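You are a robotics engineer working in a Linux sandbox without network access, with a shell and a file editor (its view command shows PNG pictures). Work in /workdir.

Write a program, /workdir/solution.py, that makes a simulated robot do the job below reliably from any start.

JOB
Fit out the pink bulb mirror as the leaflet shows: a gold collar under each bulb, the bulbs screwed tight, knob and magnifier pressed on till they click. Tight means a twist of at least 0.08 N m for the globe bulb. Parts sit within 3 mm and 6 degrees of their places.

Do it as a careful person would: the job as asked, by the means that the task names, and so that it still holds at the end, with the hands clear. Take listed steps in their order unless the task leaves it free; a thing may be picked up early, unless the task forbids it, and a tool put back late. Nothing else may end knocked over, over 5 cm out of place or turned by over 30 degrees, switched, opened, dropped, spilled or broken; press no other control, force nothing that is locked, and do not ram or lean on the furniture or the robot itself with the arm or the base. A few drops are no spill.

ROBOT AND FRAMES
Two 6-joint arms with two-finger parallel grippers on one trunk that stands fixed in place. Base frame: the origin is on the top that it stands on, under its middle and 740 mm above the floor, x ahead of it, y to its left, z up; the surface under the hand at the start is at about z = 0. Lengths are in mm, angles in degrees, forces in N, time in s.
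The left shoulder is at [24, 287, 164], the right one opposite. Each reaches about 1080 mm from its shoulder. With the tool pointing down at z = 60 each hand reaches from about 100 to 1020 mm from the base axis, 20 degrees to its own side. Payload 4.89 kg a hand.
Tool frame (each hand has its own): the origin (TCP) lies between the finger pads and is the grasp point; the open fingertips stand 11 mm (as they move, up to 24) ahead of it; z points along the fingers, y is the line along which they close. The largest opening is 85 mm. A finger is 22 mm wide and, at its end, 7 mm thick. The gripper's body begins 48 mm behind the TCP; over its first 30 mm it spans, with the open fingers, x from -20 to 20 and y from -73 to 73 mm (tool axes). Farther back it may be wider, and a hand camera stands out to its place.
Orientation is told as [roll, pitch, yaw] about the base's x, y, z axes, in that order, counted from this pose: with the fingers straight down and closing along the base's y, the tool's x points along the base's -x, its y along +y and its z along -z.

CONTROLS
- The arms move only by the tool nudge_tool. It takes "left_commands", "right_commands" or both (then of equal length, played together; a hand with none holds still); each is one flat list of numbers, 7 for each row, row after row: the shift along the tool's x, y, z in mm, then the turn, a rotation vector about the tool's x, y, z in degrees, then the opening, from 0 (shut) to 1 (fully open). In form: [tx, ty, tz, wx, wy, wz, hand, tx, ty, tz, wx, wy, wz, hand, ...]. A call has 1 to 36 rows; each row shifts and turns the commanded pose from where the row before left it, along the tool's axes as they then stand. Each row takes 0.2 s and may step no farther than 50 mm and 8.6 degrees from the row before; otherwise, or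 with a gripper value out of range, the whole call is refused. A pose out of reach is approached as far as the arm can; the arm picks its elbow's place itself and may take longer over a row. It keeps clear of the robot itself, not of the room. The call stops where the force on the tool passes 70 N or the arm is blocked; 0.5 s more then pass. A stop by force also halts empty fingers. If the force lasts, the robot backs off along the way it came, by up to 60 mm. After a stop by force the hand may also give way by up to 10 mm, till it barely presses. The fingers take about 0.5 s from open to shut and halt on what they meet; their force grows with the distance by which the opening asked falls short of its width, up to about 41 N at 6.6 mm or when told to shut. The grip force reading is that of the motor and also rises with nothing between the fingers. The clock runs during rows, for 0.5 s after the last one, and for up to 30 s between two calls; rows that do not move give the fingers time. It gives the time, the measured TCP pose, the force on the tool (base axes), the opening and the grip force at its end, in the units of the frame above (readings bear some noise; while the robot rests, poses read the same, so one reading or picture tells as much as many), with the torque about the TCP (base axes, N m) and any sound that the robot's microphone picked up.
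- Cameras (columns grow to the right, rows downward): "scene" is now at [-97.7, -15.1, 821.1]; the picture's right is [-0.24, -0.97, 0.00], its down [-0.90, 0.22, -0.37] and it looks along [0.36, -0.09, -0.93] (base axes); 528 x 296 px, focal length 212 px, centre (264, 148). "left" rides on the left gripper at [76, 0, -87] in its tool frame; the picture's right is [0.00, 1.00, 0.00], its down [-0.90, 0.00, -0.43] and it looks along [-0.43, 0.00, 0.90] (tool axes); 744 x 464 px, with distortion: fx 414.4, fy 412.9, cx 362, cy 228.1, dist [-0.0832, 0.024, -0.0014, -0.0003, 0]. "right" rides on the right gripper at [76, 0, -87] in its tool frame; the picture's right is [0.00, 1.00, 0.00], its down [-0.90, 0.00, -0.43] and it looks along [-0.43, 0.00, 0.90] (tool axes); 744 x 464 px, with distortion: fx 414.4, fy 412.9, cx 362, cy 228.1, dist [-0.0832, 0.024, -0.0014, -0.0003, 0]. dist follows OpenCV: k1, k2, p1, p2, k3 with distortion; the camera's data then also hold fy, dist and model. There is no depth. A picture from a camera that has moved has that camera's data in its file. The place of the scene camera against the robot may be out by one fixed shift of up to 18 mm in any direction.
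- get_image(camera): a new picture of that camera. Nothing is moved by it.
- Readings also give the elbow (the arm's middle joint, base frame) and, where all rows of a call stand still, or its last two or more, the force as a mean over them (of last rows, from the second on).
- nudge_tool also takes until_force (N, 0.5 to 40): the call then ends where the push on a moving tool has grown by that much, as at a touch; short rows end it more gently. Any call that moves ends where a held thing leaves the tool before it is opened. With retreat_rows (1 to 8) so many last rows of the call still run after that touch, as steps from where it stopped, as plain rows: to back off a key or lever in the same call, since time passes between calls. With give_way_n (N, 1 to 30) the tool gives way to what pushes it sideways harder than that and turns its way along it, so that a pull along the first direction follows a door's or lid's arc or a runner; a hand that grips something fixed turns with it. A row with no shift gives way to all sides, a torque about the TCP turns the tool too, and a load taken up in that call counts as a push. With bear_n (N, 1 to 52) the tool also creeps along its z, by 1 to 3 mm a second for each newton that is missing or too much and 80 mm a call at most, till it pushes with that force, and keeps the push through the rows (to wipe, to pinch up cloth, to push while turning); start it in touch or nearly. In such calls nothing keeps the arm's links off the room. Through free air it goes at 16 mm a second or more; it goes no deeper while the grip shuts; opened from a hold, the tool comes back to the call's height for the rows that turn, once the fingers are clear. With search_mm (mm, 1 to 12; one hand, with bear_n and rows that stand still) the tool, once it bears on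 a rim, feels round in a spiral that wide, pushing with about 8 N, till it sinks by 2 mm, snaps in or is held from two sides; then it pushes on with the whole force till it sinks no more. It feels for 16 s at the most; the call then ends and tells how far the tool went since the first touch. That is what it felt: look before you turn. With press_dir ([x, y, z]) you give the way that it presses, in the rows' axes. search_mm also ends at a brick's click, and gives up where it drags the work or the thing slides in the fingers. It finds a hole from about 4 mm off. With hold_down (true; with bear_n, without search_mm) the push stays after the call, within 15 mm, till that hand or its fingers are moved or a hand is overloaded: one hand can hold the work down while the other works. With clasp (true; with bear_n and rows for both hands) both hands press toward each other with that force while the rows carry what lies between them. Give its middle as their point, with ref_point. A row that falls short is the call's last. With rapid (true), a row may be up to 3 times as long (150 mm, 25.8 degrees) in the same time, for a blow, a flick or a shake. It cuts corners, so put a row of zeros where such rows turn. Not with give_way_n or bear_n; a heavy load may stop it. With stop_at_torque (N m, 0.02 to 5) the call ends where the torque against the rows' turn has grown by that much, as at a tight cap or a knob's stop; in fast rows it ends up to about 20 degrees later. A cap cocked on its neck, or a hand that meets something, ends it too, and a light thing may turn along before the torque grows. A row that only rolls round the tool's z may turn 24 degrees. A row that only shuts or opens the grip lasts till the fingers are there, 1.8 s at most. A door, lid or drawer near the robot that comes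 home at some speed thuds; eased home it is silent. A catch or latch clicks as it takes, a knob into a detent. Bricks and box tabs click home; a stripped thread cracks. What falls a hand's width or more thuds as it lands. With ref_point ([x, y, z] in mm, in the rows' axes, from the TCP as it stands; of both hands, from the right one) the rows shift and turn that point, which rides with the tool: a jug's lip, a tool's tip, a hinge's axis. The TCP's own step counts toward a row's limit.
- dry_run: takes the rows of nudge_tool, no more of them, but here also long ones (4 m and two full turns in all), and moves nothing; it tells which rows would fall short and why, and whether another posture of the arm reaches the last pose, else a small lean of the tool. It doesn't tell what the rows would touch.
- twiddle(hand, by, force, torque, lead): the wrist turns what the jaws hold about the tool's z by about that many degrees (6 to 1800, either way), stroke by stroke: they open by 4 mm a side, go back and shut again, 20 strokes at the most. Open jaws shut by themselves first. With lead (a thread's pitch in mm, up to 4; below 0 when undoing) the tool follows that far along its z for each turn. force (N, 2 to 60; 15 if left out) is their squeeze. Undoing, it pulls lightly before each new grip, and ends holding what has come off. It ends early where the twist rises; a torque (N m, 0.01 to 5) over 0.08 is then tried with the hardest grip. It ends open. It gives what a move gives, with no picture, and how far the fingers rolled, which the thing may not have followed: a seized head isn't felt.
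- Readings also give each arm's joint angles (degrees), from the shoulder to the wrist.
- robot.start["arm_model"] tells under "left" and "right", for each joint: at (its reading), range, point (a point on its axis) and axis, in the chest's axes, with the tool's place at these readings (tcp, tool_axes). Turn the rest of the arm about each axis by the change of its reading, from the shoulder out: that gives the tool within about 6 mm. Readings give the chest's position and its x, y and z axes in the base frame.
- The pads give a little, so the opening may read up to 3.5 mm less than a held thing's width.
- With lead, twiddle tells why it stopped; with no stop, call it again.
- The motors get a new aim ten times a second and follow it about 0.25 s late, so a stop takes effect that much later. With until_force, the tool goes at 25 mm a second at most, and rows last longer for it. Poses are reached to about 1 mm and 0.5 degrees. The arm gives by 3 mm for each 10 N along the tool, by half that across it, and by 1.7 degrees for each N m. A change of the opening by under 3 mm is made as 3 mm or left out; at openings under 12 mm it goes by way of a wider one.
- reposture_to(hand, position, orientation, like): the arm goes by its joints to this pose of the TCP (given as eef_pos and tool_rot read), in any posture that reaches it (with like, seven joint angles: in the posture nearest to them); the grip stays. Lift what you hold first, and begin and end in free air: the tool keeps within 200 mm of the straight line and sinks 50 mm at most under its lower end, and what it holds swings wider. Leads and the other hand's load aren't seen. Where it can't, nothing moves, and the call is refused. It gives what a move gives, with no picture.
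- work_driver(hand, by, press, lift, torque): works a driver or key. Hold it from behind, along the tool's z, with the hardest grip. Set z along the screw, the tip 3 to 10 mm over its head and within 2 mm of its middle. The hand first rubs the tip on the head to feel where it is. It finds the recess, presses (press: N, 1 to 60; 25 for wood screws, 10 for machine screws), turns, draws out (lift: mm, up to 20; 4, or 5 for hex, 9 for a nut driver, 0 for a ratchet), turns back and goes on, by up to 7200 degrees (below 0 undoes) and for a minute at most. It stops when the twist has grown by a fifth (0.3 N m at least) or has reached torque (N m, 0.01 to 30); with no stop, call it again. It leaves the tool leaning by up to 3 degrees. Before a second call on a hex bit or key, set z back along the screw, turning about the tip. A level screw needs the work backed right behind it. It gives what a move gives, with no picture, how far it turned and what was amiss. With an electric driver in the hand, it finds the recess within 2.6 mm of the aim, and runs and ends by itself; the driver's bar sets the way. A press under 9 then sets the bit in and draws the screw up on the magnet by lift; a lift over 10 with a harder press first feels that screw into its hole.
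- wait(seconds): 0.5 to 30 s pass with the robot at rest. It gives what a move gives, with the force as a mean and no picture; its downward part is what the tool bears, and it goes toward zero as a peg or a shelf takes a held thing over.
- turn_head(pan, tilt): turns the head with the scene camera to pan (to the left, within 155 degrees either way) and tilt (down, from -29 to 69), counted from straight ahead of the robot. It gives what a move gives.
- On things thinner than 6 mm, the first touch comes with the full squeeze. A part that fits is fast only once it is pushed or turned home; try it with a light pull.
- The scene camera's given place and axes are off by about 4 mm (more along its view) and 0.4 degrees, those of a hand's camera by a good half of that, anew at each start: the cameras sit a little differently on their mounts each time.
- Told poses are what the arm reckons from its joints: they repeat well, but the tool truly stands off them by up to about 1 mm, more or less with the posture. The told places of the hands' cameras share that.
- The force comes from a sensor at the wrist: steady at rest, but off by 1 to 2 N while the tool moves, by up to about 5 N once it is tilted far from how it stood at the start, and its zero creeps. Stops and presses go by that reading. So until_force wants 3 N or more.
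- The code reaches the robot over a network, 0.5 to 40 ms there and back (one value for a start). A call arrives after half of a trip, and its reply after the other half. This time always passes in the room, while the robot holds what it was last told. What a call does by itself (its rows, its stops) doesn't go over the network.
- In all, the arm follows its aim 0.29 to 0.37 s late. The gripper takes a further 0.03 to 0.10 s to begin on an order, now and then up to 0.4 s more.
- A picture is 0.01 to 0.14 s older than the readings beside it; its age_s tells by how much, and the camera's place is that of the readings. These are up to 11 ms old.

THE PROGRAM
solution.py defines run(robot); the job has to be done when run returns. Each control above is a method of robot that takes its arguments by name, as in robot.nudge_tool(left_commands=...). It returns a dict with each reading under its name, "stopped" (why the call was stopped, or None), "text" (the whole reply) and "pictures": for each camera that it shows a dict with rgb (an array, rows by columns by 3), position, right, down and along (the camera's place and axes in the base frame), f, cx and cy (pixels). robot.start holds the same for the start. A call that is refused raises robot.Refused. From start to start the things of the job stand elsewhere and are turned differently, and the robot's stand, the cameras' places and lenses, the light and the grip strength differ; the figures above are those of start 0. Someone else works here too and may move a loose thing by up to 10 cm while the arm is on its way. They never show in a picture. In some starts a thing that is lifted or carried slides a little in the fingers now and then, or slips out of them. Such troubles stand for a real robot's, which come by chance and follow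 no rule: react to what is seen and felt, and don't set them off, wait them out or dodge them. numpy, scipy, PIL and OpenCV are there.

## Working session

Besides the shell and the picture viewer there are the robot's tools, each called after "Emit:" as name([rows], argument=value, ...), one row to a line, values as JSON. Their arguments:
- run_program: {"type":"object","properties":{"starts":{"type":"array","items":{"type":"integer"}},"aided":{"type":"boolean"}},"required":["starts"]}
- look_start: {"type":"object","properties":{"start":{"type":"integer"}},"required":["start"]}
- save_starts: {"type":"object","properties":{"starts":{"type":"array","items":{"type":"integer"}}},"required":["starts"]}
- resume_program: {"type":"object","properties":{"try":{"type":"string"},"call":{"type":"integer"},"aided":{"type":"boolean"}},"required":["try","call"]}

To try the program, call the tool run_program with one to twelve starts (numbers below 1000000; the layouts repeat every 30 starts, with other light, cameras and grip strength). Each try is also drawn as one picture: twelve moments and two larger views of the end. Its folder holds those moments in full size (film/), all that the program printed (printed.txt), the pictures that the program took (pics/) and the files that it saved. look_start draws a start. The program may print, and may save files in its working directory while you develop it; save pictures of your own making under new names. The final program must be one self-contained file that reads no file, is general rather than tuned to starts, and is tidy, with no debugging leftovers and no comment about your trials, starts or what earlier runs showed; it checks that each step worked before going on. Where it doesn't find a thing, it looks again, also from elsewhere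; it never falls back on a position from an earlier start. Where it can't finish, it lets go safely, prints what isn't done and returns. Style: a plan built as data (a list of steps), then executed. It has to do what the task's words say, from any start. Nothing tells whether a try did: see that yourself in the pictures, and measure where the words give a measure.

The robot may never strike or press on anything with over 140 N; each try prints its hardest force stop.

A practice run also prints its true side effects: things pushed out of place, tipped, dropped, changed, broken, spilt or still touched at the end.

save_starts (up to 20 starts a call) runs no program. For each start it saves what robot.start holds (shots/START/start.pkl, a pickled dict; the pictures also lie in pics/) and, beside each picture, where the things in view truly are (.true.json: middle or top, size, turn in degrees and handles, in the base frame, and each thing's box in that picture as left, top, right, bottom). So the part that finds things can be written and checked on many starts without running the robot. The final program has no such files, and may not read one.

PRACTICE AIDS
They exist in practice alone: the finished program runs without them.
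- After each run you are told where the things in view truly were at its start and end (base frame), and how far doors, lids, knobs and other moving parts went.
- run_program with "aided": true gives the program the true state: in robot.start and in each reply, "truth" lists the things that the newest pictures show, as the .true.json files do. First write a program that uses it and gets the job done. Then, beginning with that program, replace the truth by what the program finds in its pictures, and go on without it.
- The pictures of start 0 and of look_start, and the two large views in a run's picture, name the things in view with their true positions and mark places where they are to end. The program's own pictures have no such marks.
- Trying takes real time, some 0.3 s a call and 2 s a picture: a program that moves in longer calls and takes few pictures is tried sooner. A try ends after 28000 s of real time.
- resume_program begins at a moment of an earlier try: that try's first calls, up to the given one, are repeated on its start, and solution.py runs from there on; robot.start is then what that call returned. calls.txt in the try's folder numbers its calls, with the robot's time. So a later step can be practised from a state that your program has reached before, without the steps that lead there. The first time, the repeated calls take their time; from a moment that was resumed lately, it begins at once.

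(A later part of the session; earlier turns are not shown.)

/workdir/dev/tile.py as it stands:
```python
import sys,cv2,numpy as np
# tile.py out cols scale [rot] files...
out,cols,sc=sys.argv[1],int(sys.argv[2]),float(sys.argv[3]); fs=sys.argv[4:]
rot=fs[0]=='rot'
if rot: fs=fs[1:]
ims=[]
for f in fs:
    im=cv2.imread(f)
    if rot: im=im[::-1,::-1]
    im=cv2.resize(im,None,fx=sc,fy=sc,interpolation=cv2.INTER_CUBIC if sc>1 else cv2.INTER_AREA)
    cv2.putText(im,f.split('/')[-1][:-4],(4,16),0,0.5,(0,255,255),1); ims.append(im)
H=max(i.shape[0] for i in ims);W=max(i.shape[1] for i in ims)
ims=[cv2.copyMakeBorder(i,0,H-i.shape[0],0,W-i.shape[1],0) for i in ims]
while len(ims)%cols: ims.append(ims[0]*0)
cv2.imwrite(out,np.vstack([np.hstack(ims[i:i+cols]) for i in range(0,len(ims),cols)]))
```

```bash
cd /workdir; ls runs runs/006_start0 runs/008_start0 shots/0 shots/0/pics view; head -60 view/all.txt; cat shots/0/pics/000_scene.true.json | head -80
```

```text
runs:
002_start1
004_start0
005_start0
006_start0
007_start0
008_start0
009_start0

runs/006_start0:
b0.pkl
b0.png
b1.pkl
b1.png
b2.pkl
b2.png
c0.pkl
c0.png
c1.pkl
c1.png
c2.pkl
c2.png
c3.pkl
c3.png
c4.pkl
c4.png
c5.pkl
c5.png
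c6.pkl
c6.png
calls.txt
f0.pkl
f0.png
f1.pkl
f1.png
f10.pkl
f10.png
f11.pkl
f11.png
f12.pkl
f12.png
f13.pkl
f13.png
f14.pkl
f14.png
f15.pkl
f15.png
f16.pkl
f16.png
f17.pkl
f17.png
f18.pkl
f18.png
f19.pkl
f19.png
f2.pkl
f2.png
f20.pkl
f20.png
f3.pkl
f3.png
f4.pkl
f4.png
f5.pkl
f5.png
f6.pkl
f6.png
f7.pkl
f7.png
f8.pkl
f8.png
f9.pkl
f9.png
film
film.png
k0.pkl
k0.png
k1.pkl
k1.png
k2.pkl
k2.png
k3.pkl
k3.png
k4.pkl
k4.png
k5.pkl
k5.png
k6.pkl
k6.png
m0.pkl
m0.png
m1.pkl
m1.png
m2.pkl
m2.png
m3.pkl
m3.png
m4.pkl
m4.png
m5.pkl
m5.png
m6.pkl
m6.png
pics
printed.txt
r0.pkl
r0.png
r1.pkl
r1.png
r2.pkl
r2.png
solution.py

runs/008_start0:
b0.pkl
b0.png
b1.pkl
b1.png
b2.pkl
b2.png
b3.pkl
b3.png
b3s.pkl
b3s.png
b4.pkl
b4.png
b5.pkl
b5.png
b6.pkl
b6.png
b7.pkl
b7.png
calls.txt
film
film.png
pics
printed.txt
solution.py

shots/0:
pics
start.pkl

shots/0/pics:
000_left.json
000_left.png
000_left.true.json
000_right.json
000_right.png
000_right.true.json
000_scene.json
000_scene.png
000_scene.true.json

view:
a.png
all.txt
b.png
c.png
m0.png
m1.png
m2.png
m3.png
m4.png
plan.png
== 0 [540.5, 150.9, 314.6] [565.2, -307.0, 255.5] [-13.7, 68.0] [-97.7 -15.1 821.1]
    mirror frame [280.0, -25.0, 26.0] [300.0, 270.0, 52.0] -90.0 0 
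    bulb collar [247.0, 295.0, 7.0] [44.0, 44.0, 14.0] -74.0 0 
    bulb collar [133.0, 314.0, 7.0] [44.0, 44.0, 14.0] 39.0 0 
    bulb collar [497.0, 220.0, 7.0] [44.0, 44.0, 14.0] 104.0 0 
    bulb collar [87.0, 147.0, 7.0] [44.0, 44.0, 14.0] -29.0 0 
    bulb collar [243.0, 187.0, 7.0] [44.0, 44.0, 14.0] -36.0 0 
    globe bulb [87.0, -187.0, 17.0] [45.0, 45.0, 78.0] 41.0 72 
    globe bulb [267.0, -320.0, 17.0] [45.0, 45.0, 78.0] -162.0 72 
    globe bulb [324.0, -225.0, 17.0] [45.0, 45.0, 78.0] -35.0 72 
    globe bulb [322.0, -399.0, 17.0] [45.0, 45.0, 78.0] 40.0 72 
    dimmer knob [330.0, 266.0, 10.0] [28.0, 28.0, 19.0] 37.0 0 
    round magnifier [399.0, 226.0, 7.0] [52.0, 52.0, 14.0] -79.0 0 
    mirror leaflet [562.0, -48.0, 133.0] [420.0, 193.0, 265.0] -90.0 0 
    bulb rack [305.0, -270.0, 15.0] [56.0, 284.0, 30.0] -90.0 0 
    grommet cover [367.0, 425.0, 7.0] [41.0, 41.0, 14.0] -90.0 0 
== 1 [512.2, 231.1, 304.3] [542.8, -275.9, 256.5] [-0.5, 66.4] [-9.330e+01 -6.000e-01  8.229e+02]
    mirror frame [310.0, -13.0, 26.0] [300.0, 270.0, 52.0] -88.0 0 
    bulb collar [353.0, 199.0, 7.0] [44.0, 44.0, 14.0] 116.0 0 
    bulb collar [168.0, 208.0, 7.0] [44.0, 44.0, 14.0] 67.0 0 
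    bulb collar [277.0, 245.0, 7.0] [44.0, 44.0, 14.0] -95.0 0 
    bulb collar [349.0, 302.0, 7.0] [44.0, 44.0, 14.0] -87.0 0 
    bulb collar [40.0, 236.0, 7.0] [44.0, 44.0, 14.0] -130.0 0 
    globe bulb [250.0, -392.0, 17.0] [45.0, 45.0, 78.0] 160.0 72 
    globe bulb [117.0, -268.0, 17.0] [45.0, 45.0, 78.0] -84.0 72 
    globe bulb [279.0, -224.0, 17.0] [45.0, 45.0, 78.0] 14.0 72 
    globe bulb [122.0, -63.0, 17.0] [45.0, 45.0, 78.0] 99.0 72 
    globe bulb [355.0, -372.0, 17.0] [45.0, 45.0, 78.0] -84.0 72 
    dimmer knob [442.0, 179.0, 10.0] [28.0, 28.0, 19.0] -158.0 0 
    round magnifier [497.0, 305.0, 7.0] [52.0, 52.0, 14.0] -168.0 0 
    mirror leaflet [580.0, -6.0, 133.0] [420.0, 193.0, 265.0] -90.0 0 
    bulb rack [305.0, -270.0, 15.0] [56.0, 284.0, 30.0] -90.0 0 
    grommet cover [367.0, 425.0, 7.0] [41.0, 41.0, 14.0] -90.0 0 
== 2 [557.8, 54.8, 297.9] [624.1, -410.2, 326.5] [-12.5, 64.1] [-91.5 -15.2 825.6]
    mirror frame [369.0, -91.0, 26.0] [300.0, 270.0, 52.0] -92.0 0 
    bulb collar [242.0, 215.0, 7.0] [44.0, 44.0, 14.0] 77.0 0 
    bulb collar [338.0, 138.0, 7.0] [44.0, 44.0, 14.0] -166.0 0 
    bulb collar [381.0, 262.0, 7.0] [44.0, 44.0, 14.0] -176.0 0 
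    bulb collar [230.0, 115.0, 7.0] [44.0, 44.0, 14.0] 162.0 0 
    bulb collar [450.0, 287.0, 7.0] [44.0, 44.0, 14.0] -66.0 0 
    globe bulb [71.0, -144.0, 17.0] [45.0, 45.0, 78.0] 172.0 72 
    globe bulb [244.0, -375.0, 17.0] [45.0, 45.0, 78.0] -25.0 72 
    globe bulb [407.0, -425.0, 17.0] [45.0, 45.0, 78.0] -33.0 72 
    globe bulb [505.0, -385.0, 17.0] [45.0, 45.0, 78.0] -101.0 72 
    dimmer knob [423.0, 150.0, 10.0] [28.0, 28.0, 19.0] 142.0 0 
    round magnifier [588.0, 196.0, 7.0] [52.0, 52.0, 14.0] 60.0 0 
    mirror leaflet [624.0, -75.0, 133.0] [420.0, 193.0, 265.0] -90.0 0 
    bulb rack [355.0, -320.0, 15.0] [56.0, 284.0, 30.0] -90.0 0 
== 3 [546.5, 390.5, 270.4] [560.3, -35.9, 322.0] [6.2, 62.2] [-87.3   7.8 828. ]
    mirror frame [304.0, 49.0, 26.0] [300.0, 270.0, 52.0] -90.0 0 
    bulb collar [58.0, 263.0, 7.0] [44.0, 44.0, 14.0] 35.0 0 
    bulb collar [482.0, 336.0, 7.0] [44.0, 44.0, 14.0] 73.0 0 
    bulb collar [257.0, 291.0, 7.0] [44.0, 44.0, 14.0] -44.0 0 
    bulb collar [351.0, 323.0, 7.0] [44.0, 44.0, 14.0] -7.0 0 
    globe bulb [548.0, -227.0, 17.0] [45.0, 45.0, 78.0] 37.0 72 
    globe bulb [292.0, -262.0, 17.0] [45.0, 45.0, 78.0] -63.0 72 
    globe bulb [83.0, -253.0, 17.0] [45.0, 45.0, 78.0] 151.0 72 
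    globe bulb [120.0, 72.0, 17.0] [45.0, 45.0, 78.0] 71.0 72 
    globe bulb [398.0, -231.0, 17.0] [45.0, 45.0, 78.0] 152.0 72 
    dimmer knob [371.0, 414.0, 10.0] [28.0, 28.0, 19.0] -54.0 0 
{"time_s": 0.0, "things": [{"name": "mirror frame", "centre": [280.0, -25.0, 26.0], "size": [300.0, 270.0, 52.0], "yaw": -90.0, "tilt": 0, "foot_top_z": [0.0, 52.0], "box": [205, 102, 289, 176]}, {"name": "bulb collar", "centre": [247.0, 295.0, 7.0], "size": [44.0, 44.0, 14.0], "yaw": -74.0, "tilt": 0, "foot_top_z": [0.0, 14.0], "box": [162, 156, 175, 167]}, {"name": "bulb collar", "centre": [133.0, 314.0, 7.0], "size": [44.0, 44.0, 14.0], "yaw": 39.0, "tilt": 0, "foot_top_z": [0.0, 14.0], "box": [159, 185, 172, 195]}, {"name": "bulb collar", "centre": [497.0, 220.0, 7.0], "size": [44.0, 44.0, 14.0], "yaw": 104.0, "tilt": 0, "foot_top_z": [0.0, 14.0], "box": [177, 101, 187, 111]}, {"name": "bulb collar", "centre": [87.0, 147.0, 7.0], "size": [44.0, 44.0, 14.0], "yaw": -29.0, "tilt": 0, "foot_top_z": [0.0, 14.0], "box": [205, 186, 217, 198]}, {"name": "bulb collar", "centre": [243.0, 187.0, 7.0], "size": [44.0, 44.0, 14.0], "yaw": -36.0, "tilt": 0, "foot_top_z": [0.0, 14.0], "box": [190, 151, 201, 162]}, {"name": "globe bulb", "centre": [87.0, -187.0, 17.0], "size": [45.0, 45.0, 78.0], "yaw": 41.0, "tilt": 72, "foot_top_z": [-20.0, 54.0], "box": [291, 164, 304, 181]}, {"name": "globe bulb", "centre": [267.0, -320.0, 17.0], "size": [45.0, 45.0, 78.0], "yaw": -162.0, "tilt": 72, "foot_top_z": [-20.0, 54.0], "box": [309, 116, 319, 134]}, {"name": "globe bulb", "centre": [324.0, -225.0, 17.0], "size": [45.0, 45.0, 78.0], "yaw": -35.0, "tilt": 72, "foot_top_z": [-18.0, 52.0], "box": [283, 112, 294, 126]}, {"name": "globe bulb", "centre": [322.0, -399.0, 17.0], "size": [45.0, 45.0, 78.0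], "yaw": 40.0, "tilt": 72, "foot_top_z": [-20.0, 54.0], "box": [318, 105, 337, 116]}, {"name": "dimmer knob", "centre": [330.0, 266.0, 10.0], "size": [28.0, 28.0, 19.0], "yaw": 37.0, "tilt": 0, "foot_top_z": [0.0, 19.0], "box": [170, 137, 178, 145]}, {"name": "round magnifier", "centre": [399.0, 226.0, 7.0], "size": [52.0, 52.0, 14.0], "yaw": -79.0, "tilt": 0, "foot_top_z": [0.0, 14.0], "box": [176, 119, 189, 131]}, {"name": "mirror leaflet", "centre": [562.0, -48.0, 133.0], "size": [420.0, 193.0, 265.0], "yaw": -90.0, "tilt": 0, "foot_top_z": [0.0, 265.0], "box": [170, 17, 287, 109]}, {"name": "bulb rack", "centre": [305.0, -270.0, 15.0], "size": [56.0, 284.0, 30.0], "yaw": -90.0, "tilt": 0, "foot_top_z": [0.0, 30.0], "box": [285, 91, 316, 153]}, {"name": "grommet cover", "centre": [367.0, 425.0, 7.0], "size": [41.0, 41.0, 14.0], "yaw": -90.0, "tilt": 0, "foot_top_z": [0.0, 14.0], "box": [129, 137, 139, 146]}]}
```

View /workdir/view/m3.png

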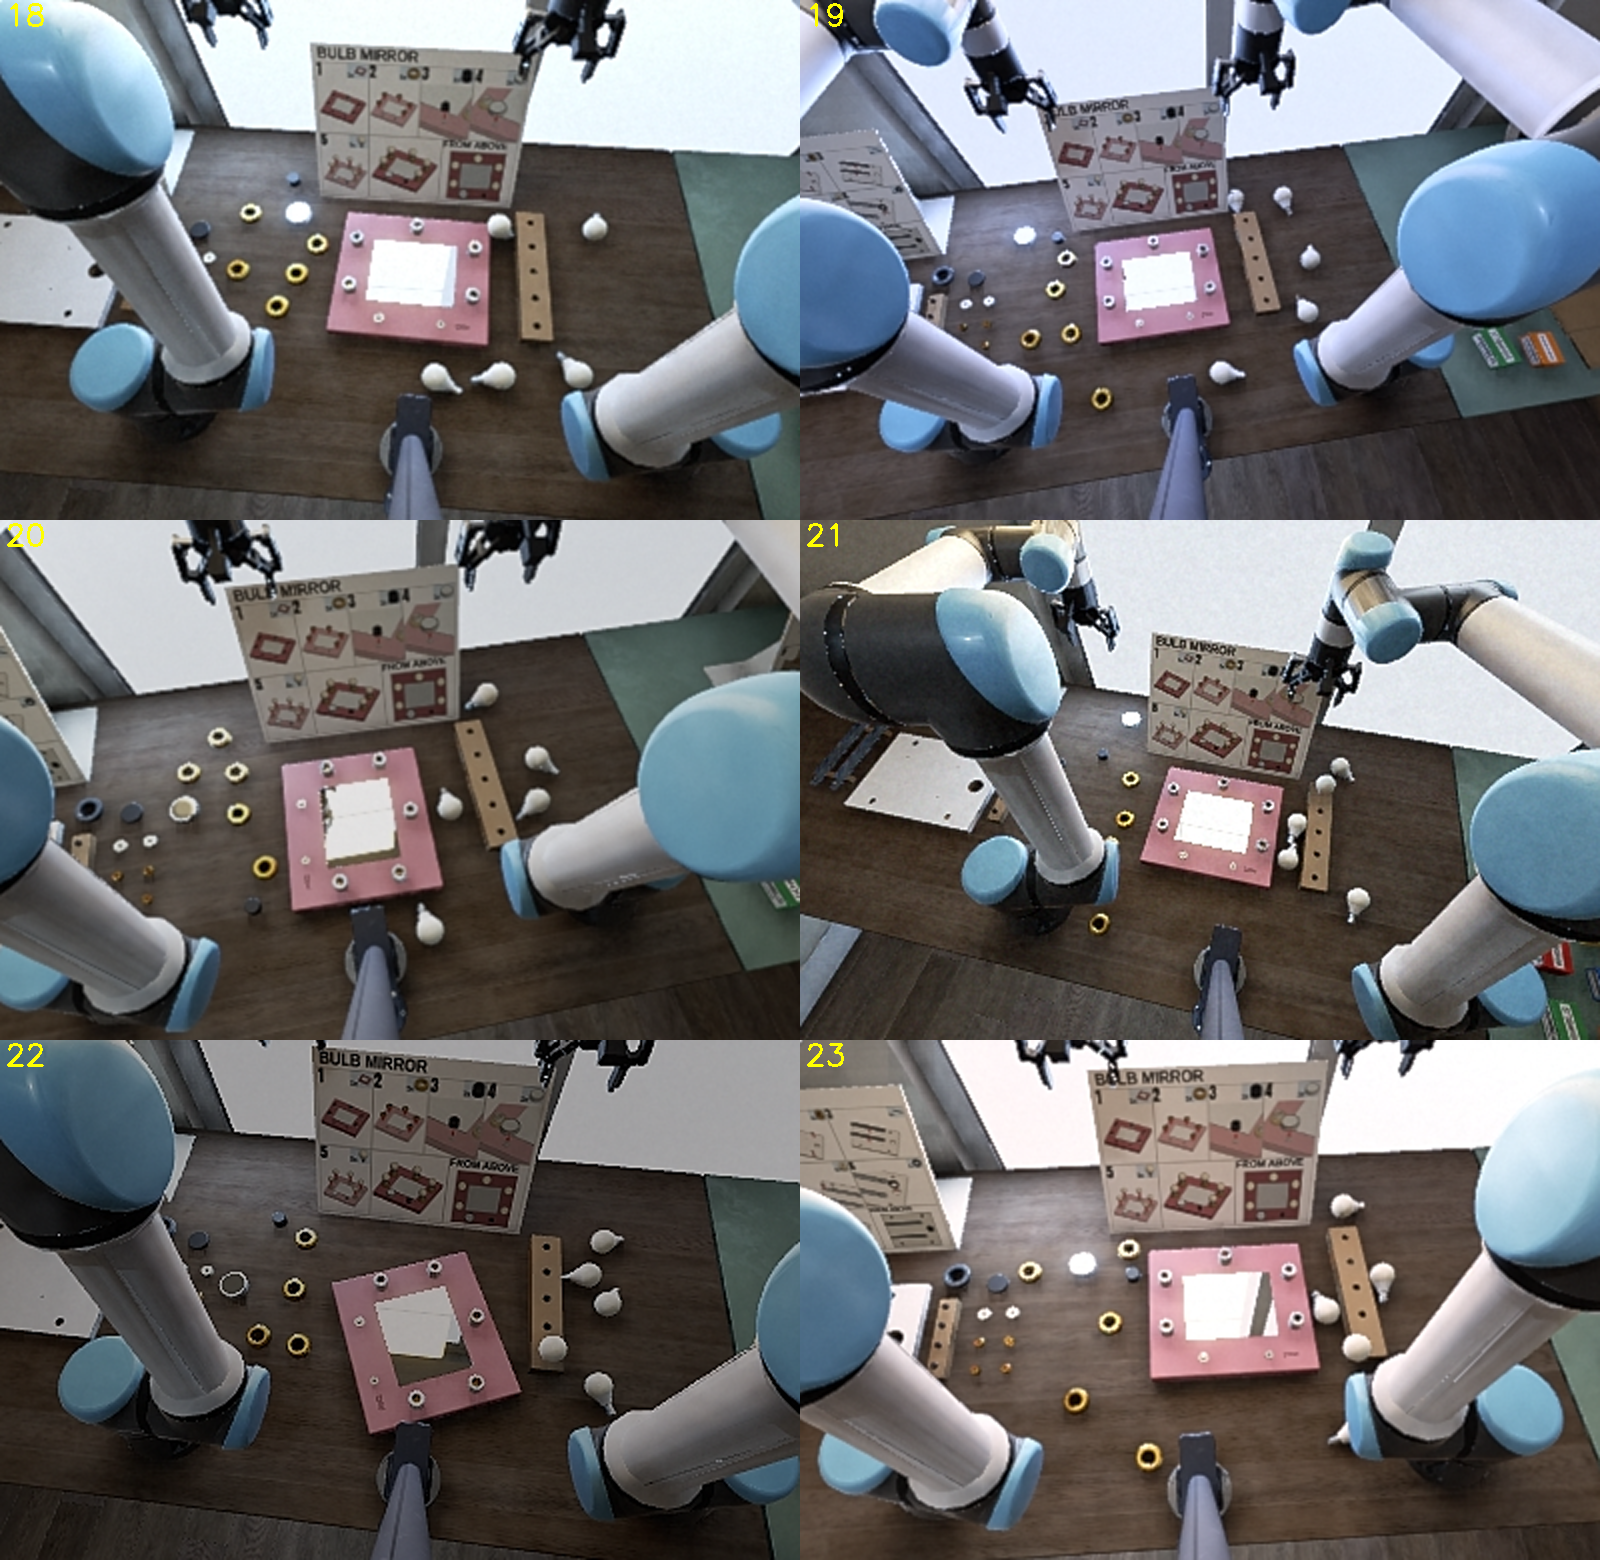

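View /workdir/view/m4.png

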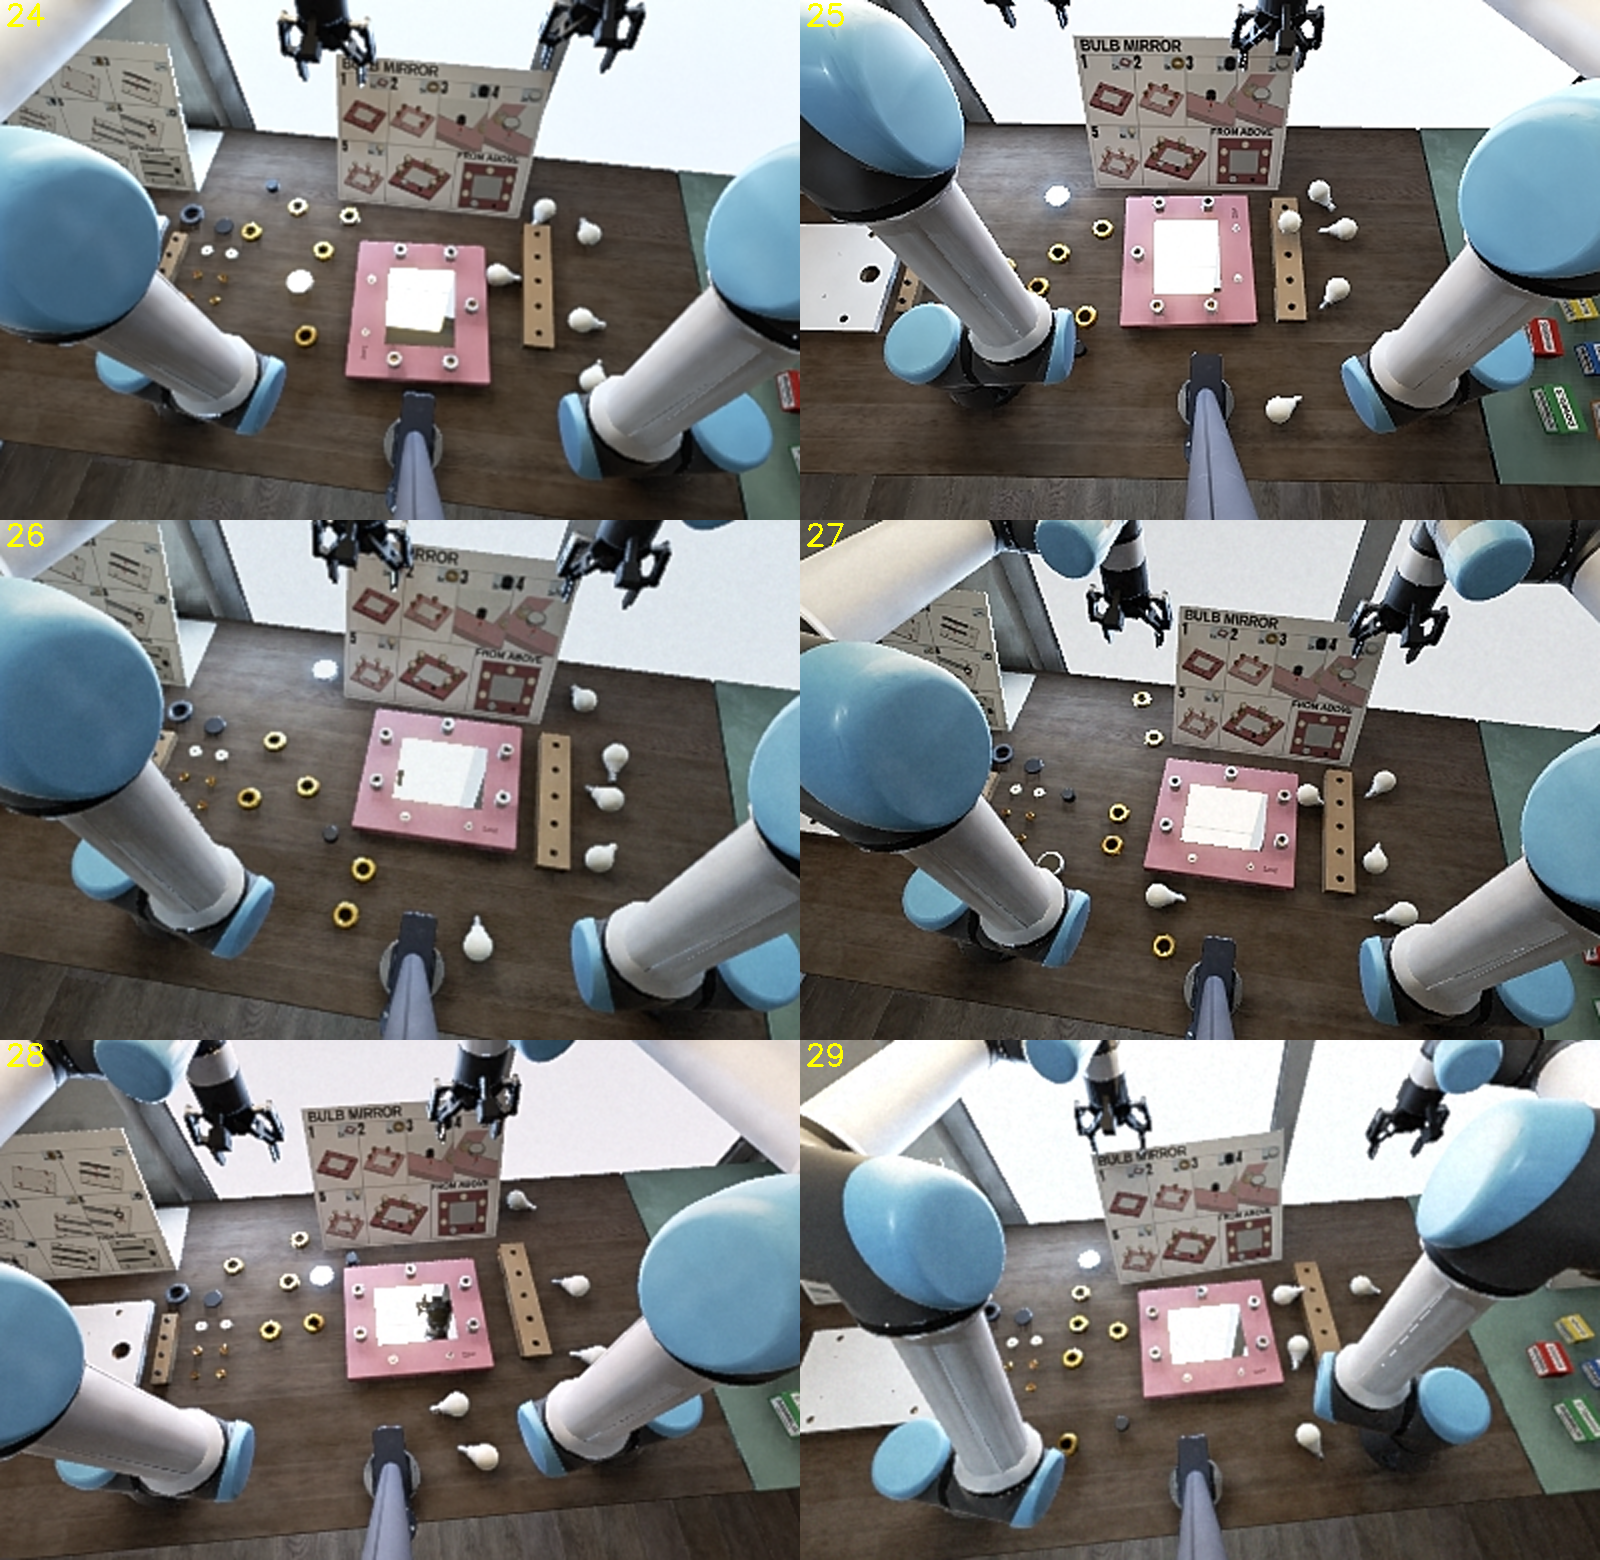

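```bash
cd /workdir; cat > /tmp/p.py <<'E'
import pickle
r=pickle.load(open('runs/006_start0/f0.pkl','rb'))
p=list(r['pictures'].values())[0]
print({k:v for k,v in p.items() if k!='rgb'})
print({k:v for k,v in r.items() if k not in('pictures','truth','arm_model')})
E
python3 /tmp/p.py; grep -h -i -A3 "fall short" runs/*/printed.txt | head -20; cat view/all.txt | awk '/==/{print $2} /leaflet|rack|frame|grommet|nylon|board|block/{print}' | head -150
```

```text
{'position': array([204.5, -25.1, 317.2]), 'right': array([-8.0e-04,  1.0e+00, -2.7e-03]), 'down': array([0.9053, 0.0019, 0.4247]), 'along': array([ 0.4247, -0.0021, -0.9053]), 'f': 414.4, 'cx': 362.0, 'cy': 228.1, 'fy': 412.9, 'dist': array([-0.0832,  0.024 , -0.0014, -0.0003,  0.    ]), 'model': 'radial', 'age_s': 0.119}
{'stopped': None, 'text': 'taken', 'clock': 5.6, 'left_eef_pos': [279.4, -24.6, 230.1], 'left_tool_rot': [-0.2, 0.3, 0.0], 'left_contact_force': [-0.6, -0.5, 0.6], 'left_mean force': [-0.39, -0.55, 0.24], 'left_wrist_torque': [0.09, -0.09, 0.0], 'left_opening': 85.1, 'left_grip_force': 0.1, 'left_joint angles': [47.9, 0.4, 0.0, 107.0, 107.3, 89.6, 47.9], 'left_elbow': [57.0, 412.9, 589.0], 'right_eef_pos': [565.2, -307.0, 255.5], 'right_tool_rot': [0.0, 0.0, 0.0], 'right_contact_force': [0.1, -0.2, 0.3], 'right_mean force': [0.01, -0.12, 0.15], 'right_wrist_torque': [0.02, 0.01, 0.01], 'right_opening': 85.1, 'right_grip_force': 0.0, 'right_joint angles': [-2.4, 2.5, 0.0, 100.9, 103.5, 90.0, -2.4], 'right_elbow': [79.1, -414.2, 588.9], 'chest position': [-0.0, -0.1, 163.9], 'chest axes': [[1.0, 0.0, 0.0], [0.0, 1.0, 0.0], [0.0, 0.0, 1.0]], 'head pan, tilt': [-13.7, 68.0], 'taken': ''}
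{'stopped': None, 'text': "left hand would fall short: row 2 (row 2: the arm would meet the robot's body; short by 240.0 mm and 0.0 degrees; another posture of the arm reaches the last pose)", 'left hand would fall short': "row 2 (row 2: the arm would meet the robot's body; short by 240.0 mm and 0.0 degrees; another posture of the arm reaches the last pose)", 'truth': [{'name': 'mirror frame', 'centre': [280.0, -25.0, 26.0], 'size': [300.0, 270.0, 52.0], 'yaw': -90.0, 'tilt': 0, 'foot_top_z': [0.0, 52.0]}, {'name': 'bulb collar', 'centre': [247.0, 295.0, 7.0], 'size': [44.0, 44.0, 14.0], 'yaw': -74.0, 'tilt': 0, 'foot_top_z': [0.0, 14.0]}, {'name': 'bulb collar', 'centre': [133.0, 314.0, 7.0], 'size': [44.0, 44.0, 14.0], 'yaw': 39.0, 'tilt': 0, 'foot_top_z': [0.0, 14.0]}, {'name': 'bulb collar', 'centre': [497.0, 220.0, 7.0], 'size': [44.0, 44.0, 14.0], 'yaw': 104.0, 'tilt': 0, 'foot_top_z': [0.0, 14.0]}, {'name': 'bulb collar', 'centre': [87.0, 147.0, 7.0], 'size': [44.0, 44.0, 14.0], 'yaw': -29.0, 'tilt': 0, 'foot_top_z': [0.0, 14.0]}, {'name': 'bulb collar', 'centre': [243.0, 187.0, 7.0], 'size': [44.0, 44.0, 14.0], 'yaw': -36.0, 'tilt': 0, 'foot_top_z': [0.0, 14.0]}, {'name': 'globe bulb', 'centre': [227.0, -411.0, 17.0], 'size': [45.0, 45.0, 78.0], 'yaw': -13.0, 'tilt': 72, 'foot_top_z': [-20.0, 54.0]}, {'name': 'globe bulb', 'centre': [87.0, -187.0, 17.0], 'size': [45.0, 45.0, 78.0], 'yaw': 41.0, 'tilt': 72, 'foot_top_z': [-20.0, 54.0]}, {'name': 'globe bulb', 'centre': [267.0, -320.0, 17.0], 'size': [45.0, 45.0, 78.0], 'yaw': -162.0, 'tilt': 72, 'foot_top_z': [-20.0, 54.0]}, {'name': 'globe bulb', 'centre': [324.0, -225.0, 17.0], 'size': [45.0, 45.0, 78.0], 'yaw': -35.0, 'tilt': 72, 'foot_top_z': [-18.0, 52.0]}, {'name': 'globe bulb', 'centre': [322.0, -399.0, 17.0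], 'size': [45.0, 45.0, 78.0], 'yaw': 40.0, 'tilt': 72, 'foot_top_z': [-20.0, 54.0]}, {'name': 'dimmer knob', 'centre': [330.0, 266.0, 10.0], 'size': [28.0, 28.0, 19.0], 'yaw': 37.0, 'tilt': 0, 'foot_top_z': [0.0, 19.0]}, {'name': 'round magnifier', 'centre': [399.0, 226.0, 7.0], 'size': [52.0, 52.0, 14.0], 'yaw': -79.0, 'tilt': 0, 'foot_top_z': [0.0, 14.0]}, {'name': 'bulb rack', 'centre': [305.0, -270.0, 15.0], 'size': [56.0, 284.0, 30.0], 'yaw': -90.0, 'tilt': 0, 'foot_top_z': [0.0, 30.0]}, {'name': 'grommet cover', 'centre': [367.0, 425.0, 7.0], 'size': [41.0, 41.0, 14.0], 'yaw': -90.0, 'tilt': 0, 'foot_top_z': [0.0, 14.0]}, {'name': 'cable grommet', 'centre': [387.0, 505.0, 10.0], 'size': [50.0, 50.0, 19.0], 'yaw': -90.0, 'tilt': 0, 'foot_top_z': [0.0, 19.0]}], 'pictures': {}}
0
    mirror frame [280.0, -25.0, 26.0] [300.0, 270.0, 52.0] -90.0 0 
    mirror leaflet [562.0, -48.0, 133.0] [420.0, 193.0, 265.0] -90.0 0 
    bulb rack [305.0, -270.0, 15.0] [56.0, 284.0, 30.0] -90.0 0 
    grommet cover [367.0, 425.0, 7.0] [41.0, 41.0, 14.0] -90.0 0 
1
    mirror frame [310.0, -13.0, 26.0] [300.0, 270.0, 52.0] -88.0 0 
    mirror leaflet [580.0, -6.0, 133.0] [420.0, 193.0, 265.0] -90.0 0 
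    bulb rack [305.0, -270.0, 15.0] [56.0, 284.0, 30.0] -90.0 0 
    grommet cover [367.0, 425.0, 7.0] [41.0, 41.0, 14.0] -90.0 0 
2
    mirror frame [369.0, -91.0, 26.0] [300.0, 270.0, 52.0] -92.0 0 
    mirror leaflet [624.0, -75.0, 133.0] [420.0, 193.0, 265.0] -90.0 0 
    bulb rack [355.0, -320.0, 15.0] [56.0, 284.0, 30.0] -90.0 0 
3
    mirror frame [304.0, 49.0, 26.0] [300.0, 270.0, 52.0] -90.0 0 
    mirror leaflet [574.0, 75.0, 133.0] [420.0, 193.0, 265.0] -90.0 0 
    grommet cover [367.0, 525.0, 7.0] [41.0, 41.0, 14.0] -90.0 0 
    bulb rack [305.0, -170.0, 15.0] [56.0, 284.0, 30.0] -90.0 0 
4
    mirror frame [280.0, -25.0, 26.0] [300.0, 270.0, 52.0] -90.0 0 
    mirror leaflet [557.0, -1.0, 133.0] [420.0, 193.0, 265.0] -88.0 0 
    bulb rack [305.0, -270.0, 15.0] [56.0, 284.0, 30.0] -90.0 0 
    grommet cover [367.0, 425.0, 7.0] [41.0, 41.0, 14.0] -90.0 0 
5
    mirror frame [250.0, -93.0, 26.0] [300.0, 270.0, 52.0] 104.0 0 
    mirror leaflet [624.0, -80.0, 133.0] [420.0, 193.0, 265.0] -92.0 0 
    bulb rack [355.0, -320.0, 15.0] [56.0, 284.0, 30.0] -90.0 0 
    grommet cover [417.0, 375.0, 7.0] [41.0, 41.0, 14.0] -90.0 0 
    cable grommet [437.0, 455.0, 10.0] [50.0, 50.0, 19.0] -90.0 0 
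6
    mirror frame [367.0, 28.0, 26.0] [300.0, 270.0, 52.0] -90.0 0 
    mirror leaflet [630.0, 123.0, 133.0] [420.0, 193.0, 265.0] -90.0 0 
    bulb rack [355.0, -220.0, 15.0] [56.0, 284.0, 30.0] -90.0 0 
7
    mirror frame [335.0, 19.0, 26.0] [300.0, 270.0, 52.0] -89.0 0 
    mirror leaflet [619.0, -1.0, 133.0] [420.0, 193.0, 265.0] -89.0 0 
    grommet cover [417.0, 475.0, 7.0] [41.0, 41.0, 14.0] -90.0 0 
    bulb rack [355.0, -220.0, 15.0] [56.0, 284.0, 30.0] -90.0 0 
    hardware leaflet [606.0, 780.0, 133.0] [420.0, 193.0, 265.0] -90.0 0 
8
    mirror frame [223.0, 2.0, 26.0] [300.0, 270.0, 52.0] 175.0 0 
    mirror leaflet [574.0, 25.0, 133.0] [420.0, 193.0, 265.0] -90.0 0 
    bulb rack [305.0, -220.0, 15.0] [56.0, 284.0, 30.0] -90.0 0 
9
    mirror frame [330.0, -75.0, 26.0] [300.0, 270.0, 52.0] -90.0 0 
    mirror leaflet [624.0, -75.0, 133.0] [420.0, 193.0, 265.0] -90.0 0 
    bulb rack [355.0, -320.0, 15.0] [56.0, 284.0, 30.0] -90.0 0 
10
    mirror frame [241.0, 34.0, 26.0] [300.0, 270.0, 52.0] 168.0 0 
    mirror leaflet [624.0, 25.0, 133.0] [420.0, 193.0, 265.0] -90.0 0 
    grommet cover [417.0, 475.0, 7.0] [41.0, 41.0, 14.0] -90.0 0 
    bulb rack [355.0, -220.0, 15.0] [56.0, 284.0, 30.0] -90.0 0 
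11
    mirror frame [364.0, 38.0, 26.0] [300.0, 270.0, 52.0] -95.0 0 
    bulb rack [327.0, -211.0, 15.0] [56.0, 284.0, 30.0] -92.0 0 
    mirror leaflet [624.0, 25.0, 133.0] [420.0, 193.0, 265.0] -90.0 0 
    grommet cover [417.0, 475.0, 7.0] [41.0, 41.0, 14.0] -90.0 0 
12
    mirror frame [219.0, -50.0, 26.0] [300.0, 270.0, 52.0] 176.0 0 
    mirror leaflet [574.0, -25.0, 133.0] [420.0, 193.0, 265.0] -90.0 0 
    grommet cover [367.0, 425.0, 7.0] [41.0, 41.0, 14.0] -90.0 0 
    nylon roller [302.0, 390.0, 4.0] [22.0, 22.0, 8.0] -90.0 0 
    bulb rack [305.0, -270.0, 15.0] [56.0, 284.0, 30.0] -90.0 0 
13
    mirror frame [335.0, -33.0, 26.0] [300.0, 270.0, 52.0] -88.0 0 
    mirror leaflet [625.0, -15.0, 133.0] [420.0, 193.0, 265.0] -92.0 0 
    grommet cover [417.0, 425.0, 7.0] [41.0, 41.0, 14.0] -90.0 0 
    bulb rack [355.0, -270.0, 15.0] [56.0, 284.0, 30.0] -90.0 0 
14
    mirror frame [239.0, -83.0, 26.0] [300.0, 270.0, 52.0] 177.0 0 
    mirror leaflet [625.0, -98.0, 133.0] [420.0, 193.0, 265.0] -91.0 0 
    bulb rack [355.0, -320.0, 15.0] [56.0, 284.0, 30.0] -90.0 0 
15
    mirror frame [284.0, 14.0, 26.0] [300.0, 270.0, 52.0] -4.0 0 
    mirror leaflet [614.0, -32.0, 133.0] [420.0, 193.0, 265.0] -90.0 0 
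    bulb rack [355.0, -220.0, 15.0] [56.0, 284.0, 30.0] -90.0 0 
    grommet cover [417.0, 475.0, 7.0] [41.0, 41.0, 14.0] -90.0 0 
    cable grommet [437.0, 555.0, 10.0] [50.0, 50.0, 19.0] -90.0 0 
16
    mirror frame [247.0, -70.0, 26.0] [300.0, 270.0, 52.0] 82.0 0 
    mirror leaflet [630.0, -90.0, 133.0] [420.0, 193.0, 265.0] -91.0 0 
    bulb rack [355.0, -320.0, 15.0] [56.0, 284.0, 30.0] -90.0 0 
    nylon roller [352.0, 340.0, 4.0] [22.0, 22.0, 8.0] -90.0 0 NOBOX
17
    mirror frame [343.0, -72.0, 26.0] [300.0, 270.0, 52.0] -89.0 0 
    mirror leaflet [622.0, -63.0, 133.0] [420.0, 193.0, 265.0] -89.0 0 
    grommet cover [417.0, 375.0, 7.0] [41.0, 41.0, 14.0] -90.0 0 
    nylon roller [352.0, 340.0, 4.0] [22.0, 22.0, 8.0] -90.0 0 
18
    mirror frame [334.0, 17.0, 26.0] [300.0, 270.0, 52.0] -92.0 0 
    mirror leaflet [624.0, 25.0, 133.0] [420.0, 193.0, 265.0] -90.0 0 
    bulb rack [355.0, -220.0, 15.0] [56.0, 284.0, 30.0] -90.0 0 
    grommet cover [417.0, 475.0, 7.0] [41.0, 41.0, 14.0] -90.0 0 
19
    mirror frame [330.0, 25.0, 26.0] [300.0, 270.0, 52.0] -90.0 0 
    mirror leaflet [624.0, 25.0, 133.0] [420.0, 193.0, 265.0] -90.0 0 
    bulb rack [355.0, -220.0, 15.0] [56.0, 284.0, 30.0] -90.0 0 
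    grommet cover [417.0, 475.0, 7.0] [41.0, 41.0, 14.0] -90.0 0 
20
    mirror frame [259.0, -7.0, 26.0] [300.0, 270.0, 52.0] 179.0 0 
    mirror leaflet [577.0, -55.0, 133.0] [420.0, 193.0, 265.0] -92.0 0 
    bulb rack [305.0, -270.0, 15.0] [56.0, 284.0, 30.0] -90.0 0 
21
    mirror frame [330.0, 75.0, 26.0] [300.0, 270.0, 52.0] -90.0 0 
    mirror leaflet [611.0, 94.0, 133.0] [420.0, 193.0, 265.0] -90.0 0 
    bulb rack [355.0, -170.0, 15.0] [56.0, 284.0, 30.0] -90.0 0 
    hardware leaflet [606.0, 830.0, 133.0] [420.0, 193.0, 265.0] -90.0 0 NOBOX
    pin block [302.0, 610.0, 10.0] [32.0, 160.0, 20.0] -90.0 0 
22
    mirror frame [254.0, 5.0, 26.0] [300.0, 270.0, 52.0] -158.0 0 
    mirror leaflet [612.0, 38.0, 133.0] [420.0, 193.0, 265.0] -91.0 0 
    bulb rack [355.0, -220.0, 15.0] [56.0, 284.0, 30.0] -90.0 0 
    grommet cover [417.0, 475.0, 7.0] [41.0, 41.0, 14.0] -90.0 0 
23
    mirror frame [330.0, -75.0, 26.0] [300.0, 270.0, 52.0] -90.0 0 
    mirror leaflet [624.0, -54.0, 133.0] [420.0, 193.0, 265.0] -90.0 0 
    bulb rack [355.0, -320.0, 15.0] [56.0, 284.0, 30.0] -90.0 0 
    grommet cover [417.0, 375.0, 7.0] [41.0, 41.0, 14.0] -90.0 0 
24
    mirror frame [267.0, 16.0, 26.0] [300.0, 270.0, 52.0] -176.0 0 
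    mirror leaflet [624.0, 25.0, 133.0] [420.0, 193.0, 265.0] -90.0 0 
    bulb rack [355.0, -220.0, 15.0] [56.0, 284.0, 30.0] -90.0 0 
    grommet cover [417.0, 475.0, 7.0] [41.0, 41.0, 14.0] -90.0 0 
25
    mirror frame [300.0, 40.0, 26.0] [300.0, 270.0, 52.0] 2.0 0 
    mirror leaflet [580.0, 47.0, 133.0] [420.0, 193.0, 265.0] -90.0 0 
    bulb rack [305.0, -170.0, 15.0] [56.0, 284.0, 30.0] -90.0 0 
26
    mirror frame [369.0, -2.0, 26.0] [300.0, 270.0, 52.0] -90.0 0 
    mirror leaflet [634.0, 18.0, 133.0] [420.0, 193.0, 265.0] -90.0 0 
    bulb rack [355.0, -220.0, 15.0] [56.0, 284.0, 30.0] -90.0 0 
    grommet cover [417.0, 475.0, 7.0] [41.0, 41.0, 14.0] -90.0 0 
27
    mirror frame [341.0, 19.0, 26.0] [300.0, 270.0, 52.0] -90.0 0 
    mirror leaflet [628.0, -40.0, 133.0] [420.0, 193.0, 265.0] -90.0 0 
    bulb rack [355.0, -220.0, 15.0] [56.0, 284.0, 30.0] -90.0 0 
    grommet cover [417.0, 475.0, 7.0] [41.0, 41.0, 14.0] -90.0 0 
28
    mirror frame [330.0, -75.0, 26.0] [300.0, 270.0, 52.0] -90.0 0 
    mirror leaflet [634.0, -85.0, 133.0] [420.0, 193.0, 265.0] -90.0 0 
    grommet cover [417.0, 375.0, 7.0] [41.0, 41.0, 14.0] -90.0 0 
    bulb rack [355.0, -320.0, 15.0] [56.0, 284.0, 30.0] -90.0 0 
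29
    mirror frame [320.0, -55.0, 26.0] [300.0, 270.0, 52.0] -89.0 0 
    mirror leaflet [607.0, -54.0, 133.0] [420.0, 193.0, 265.0] -85.0 0 
    bulb rack [355.0, -320.0, 15.0] [56.0, 284.0, 30.0] -90.0 0 
    grommet cover [417.0, 375.0, 7.0] [41.0, 41.0, 14.0] -90.0 0 
```

```bash
cd /workdir; ls runs/006_start0/pics | head; cat runs/006_start0/pics/$(ls runs/006_start0/pics | grep json | sed -n 5p); echo; du -sh runs/006_start0/pics; df -h . | tail -1; head -20 runs/006_start0/calls.txt | cut -c1-200
```

```text
000_left.json
000_left.png
000_right.json
000_right.png
000_scene.json
000_scene.png
006_left.json
006_left.png
009_left.json
009_left.png
{"position": [248.2, -26.4, 340.9], "right": [0.0017, 1.0, 0.0026], "down": [0.9999, -0.0018, 0.0117], "along": [0.0117, 0.0026, -0.9999], "f": 414.4, "cx": 362.0, "cy": 228.1, "fy": 412.9, "dist": [-0.0832, 0.024, -0.0014, -0.0003, 0], "model": "radial", "age_s": 0.135}
25M	runs/006_start0/pics
/dev/vda        252G  1.7G   80G   3% /
1 1.1 s nudge_tool
2 3.0 s nudge_tool
3 4.5 s nudge_tool
4 5.6 s wait
5 5.6 s get_image
6 7.1 s nudge_tool
7 8.2 s wait
8 8.2 s get_image
9 11.3 s nudge_tool
10 12.3 s wait
11 12.3 s get_image
12 13.9 s nudge_tool
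13 14.9 s wait
14 14.9 s get_image
15 17.9 s nudge_tool
16 18.9 s wait
17 18.9 s get_image
18 20.4 s nudge_tool
19 21.5 s wait
20 21.5 s get_image
```

```bash
cd /workdir; python3 dev/tile.py view/a.png 3 0.7 runs/006_start0/{f0,f5,c1,k1,m1,b0}.png runs/008_start0/{b1,b3,b5}.png
```

```text
(no output)
```

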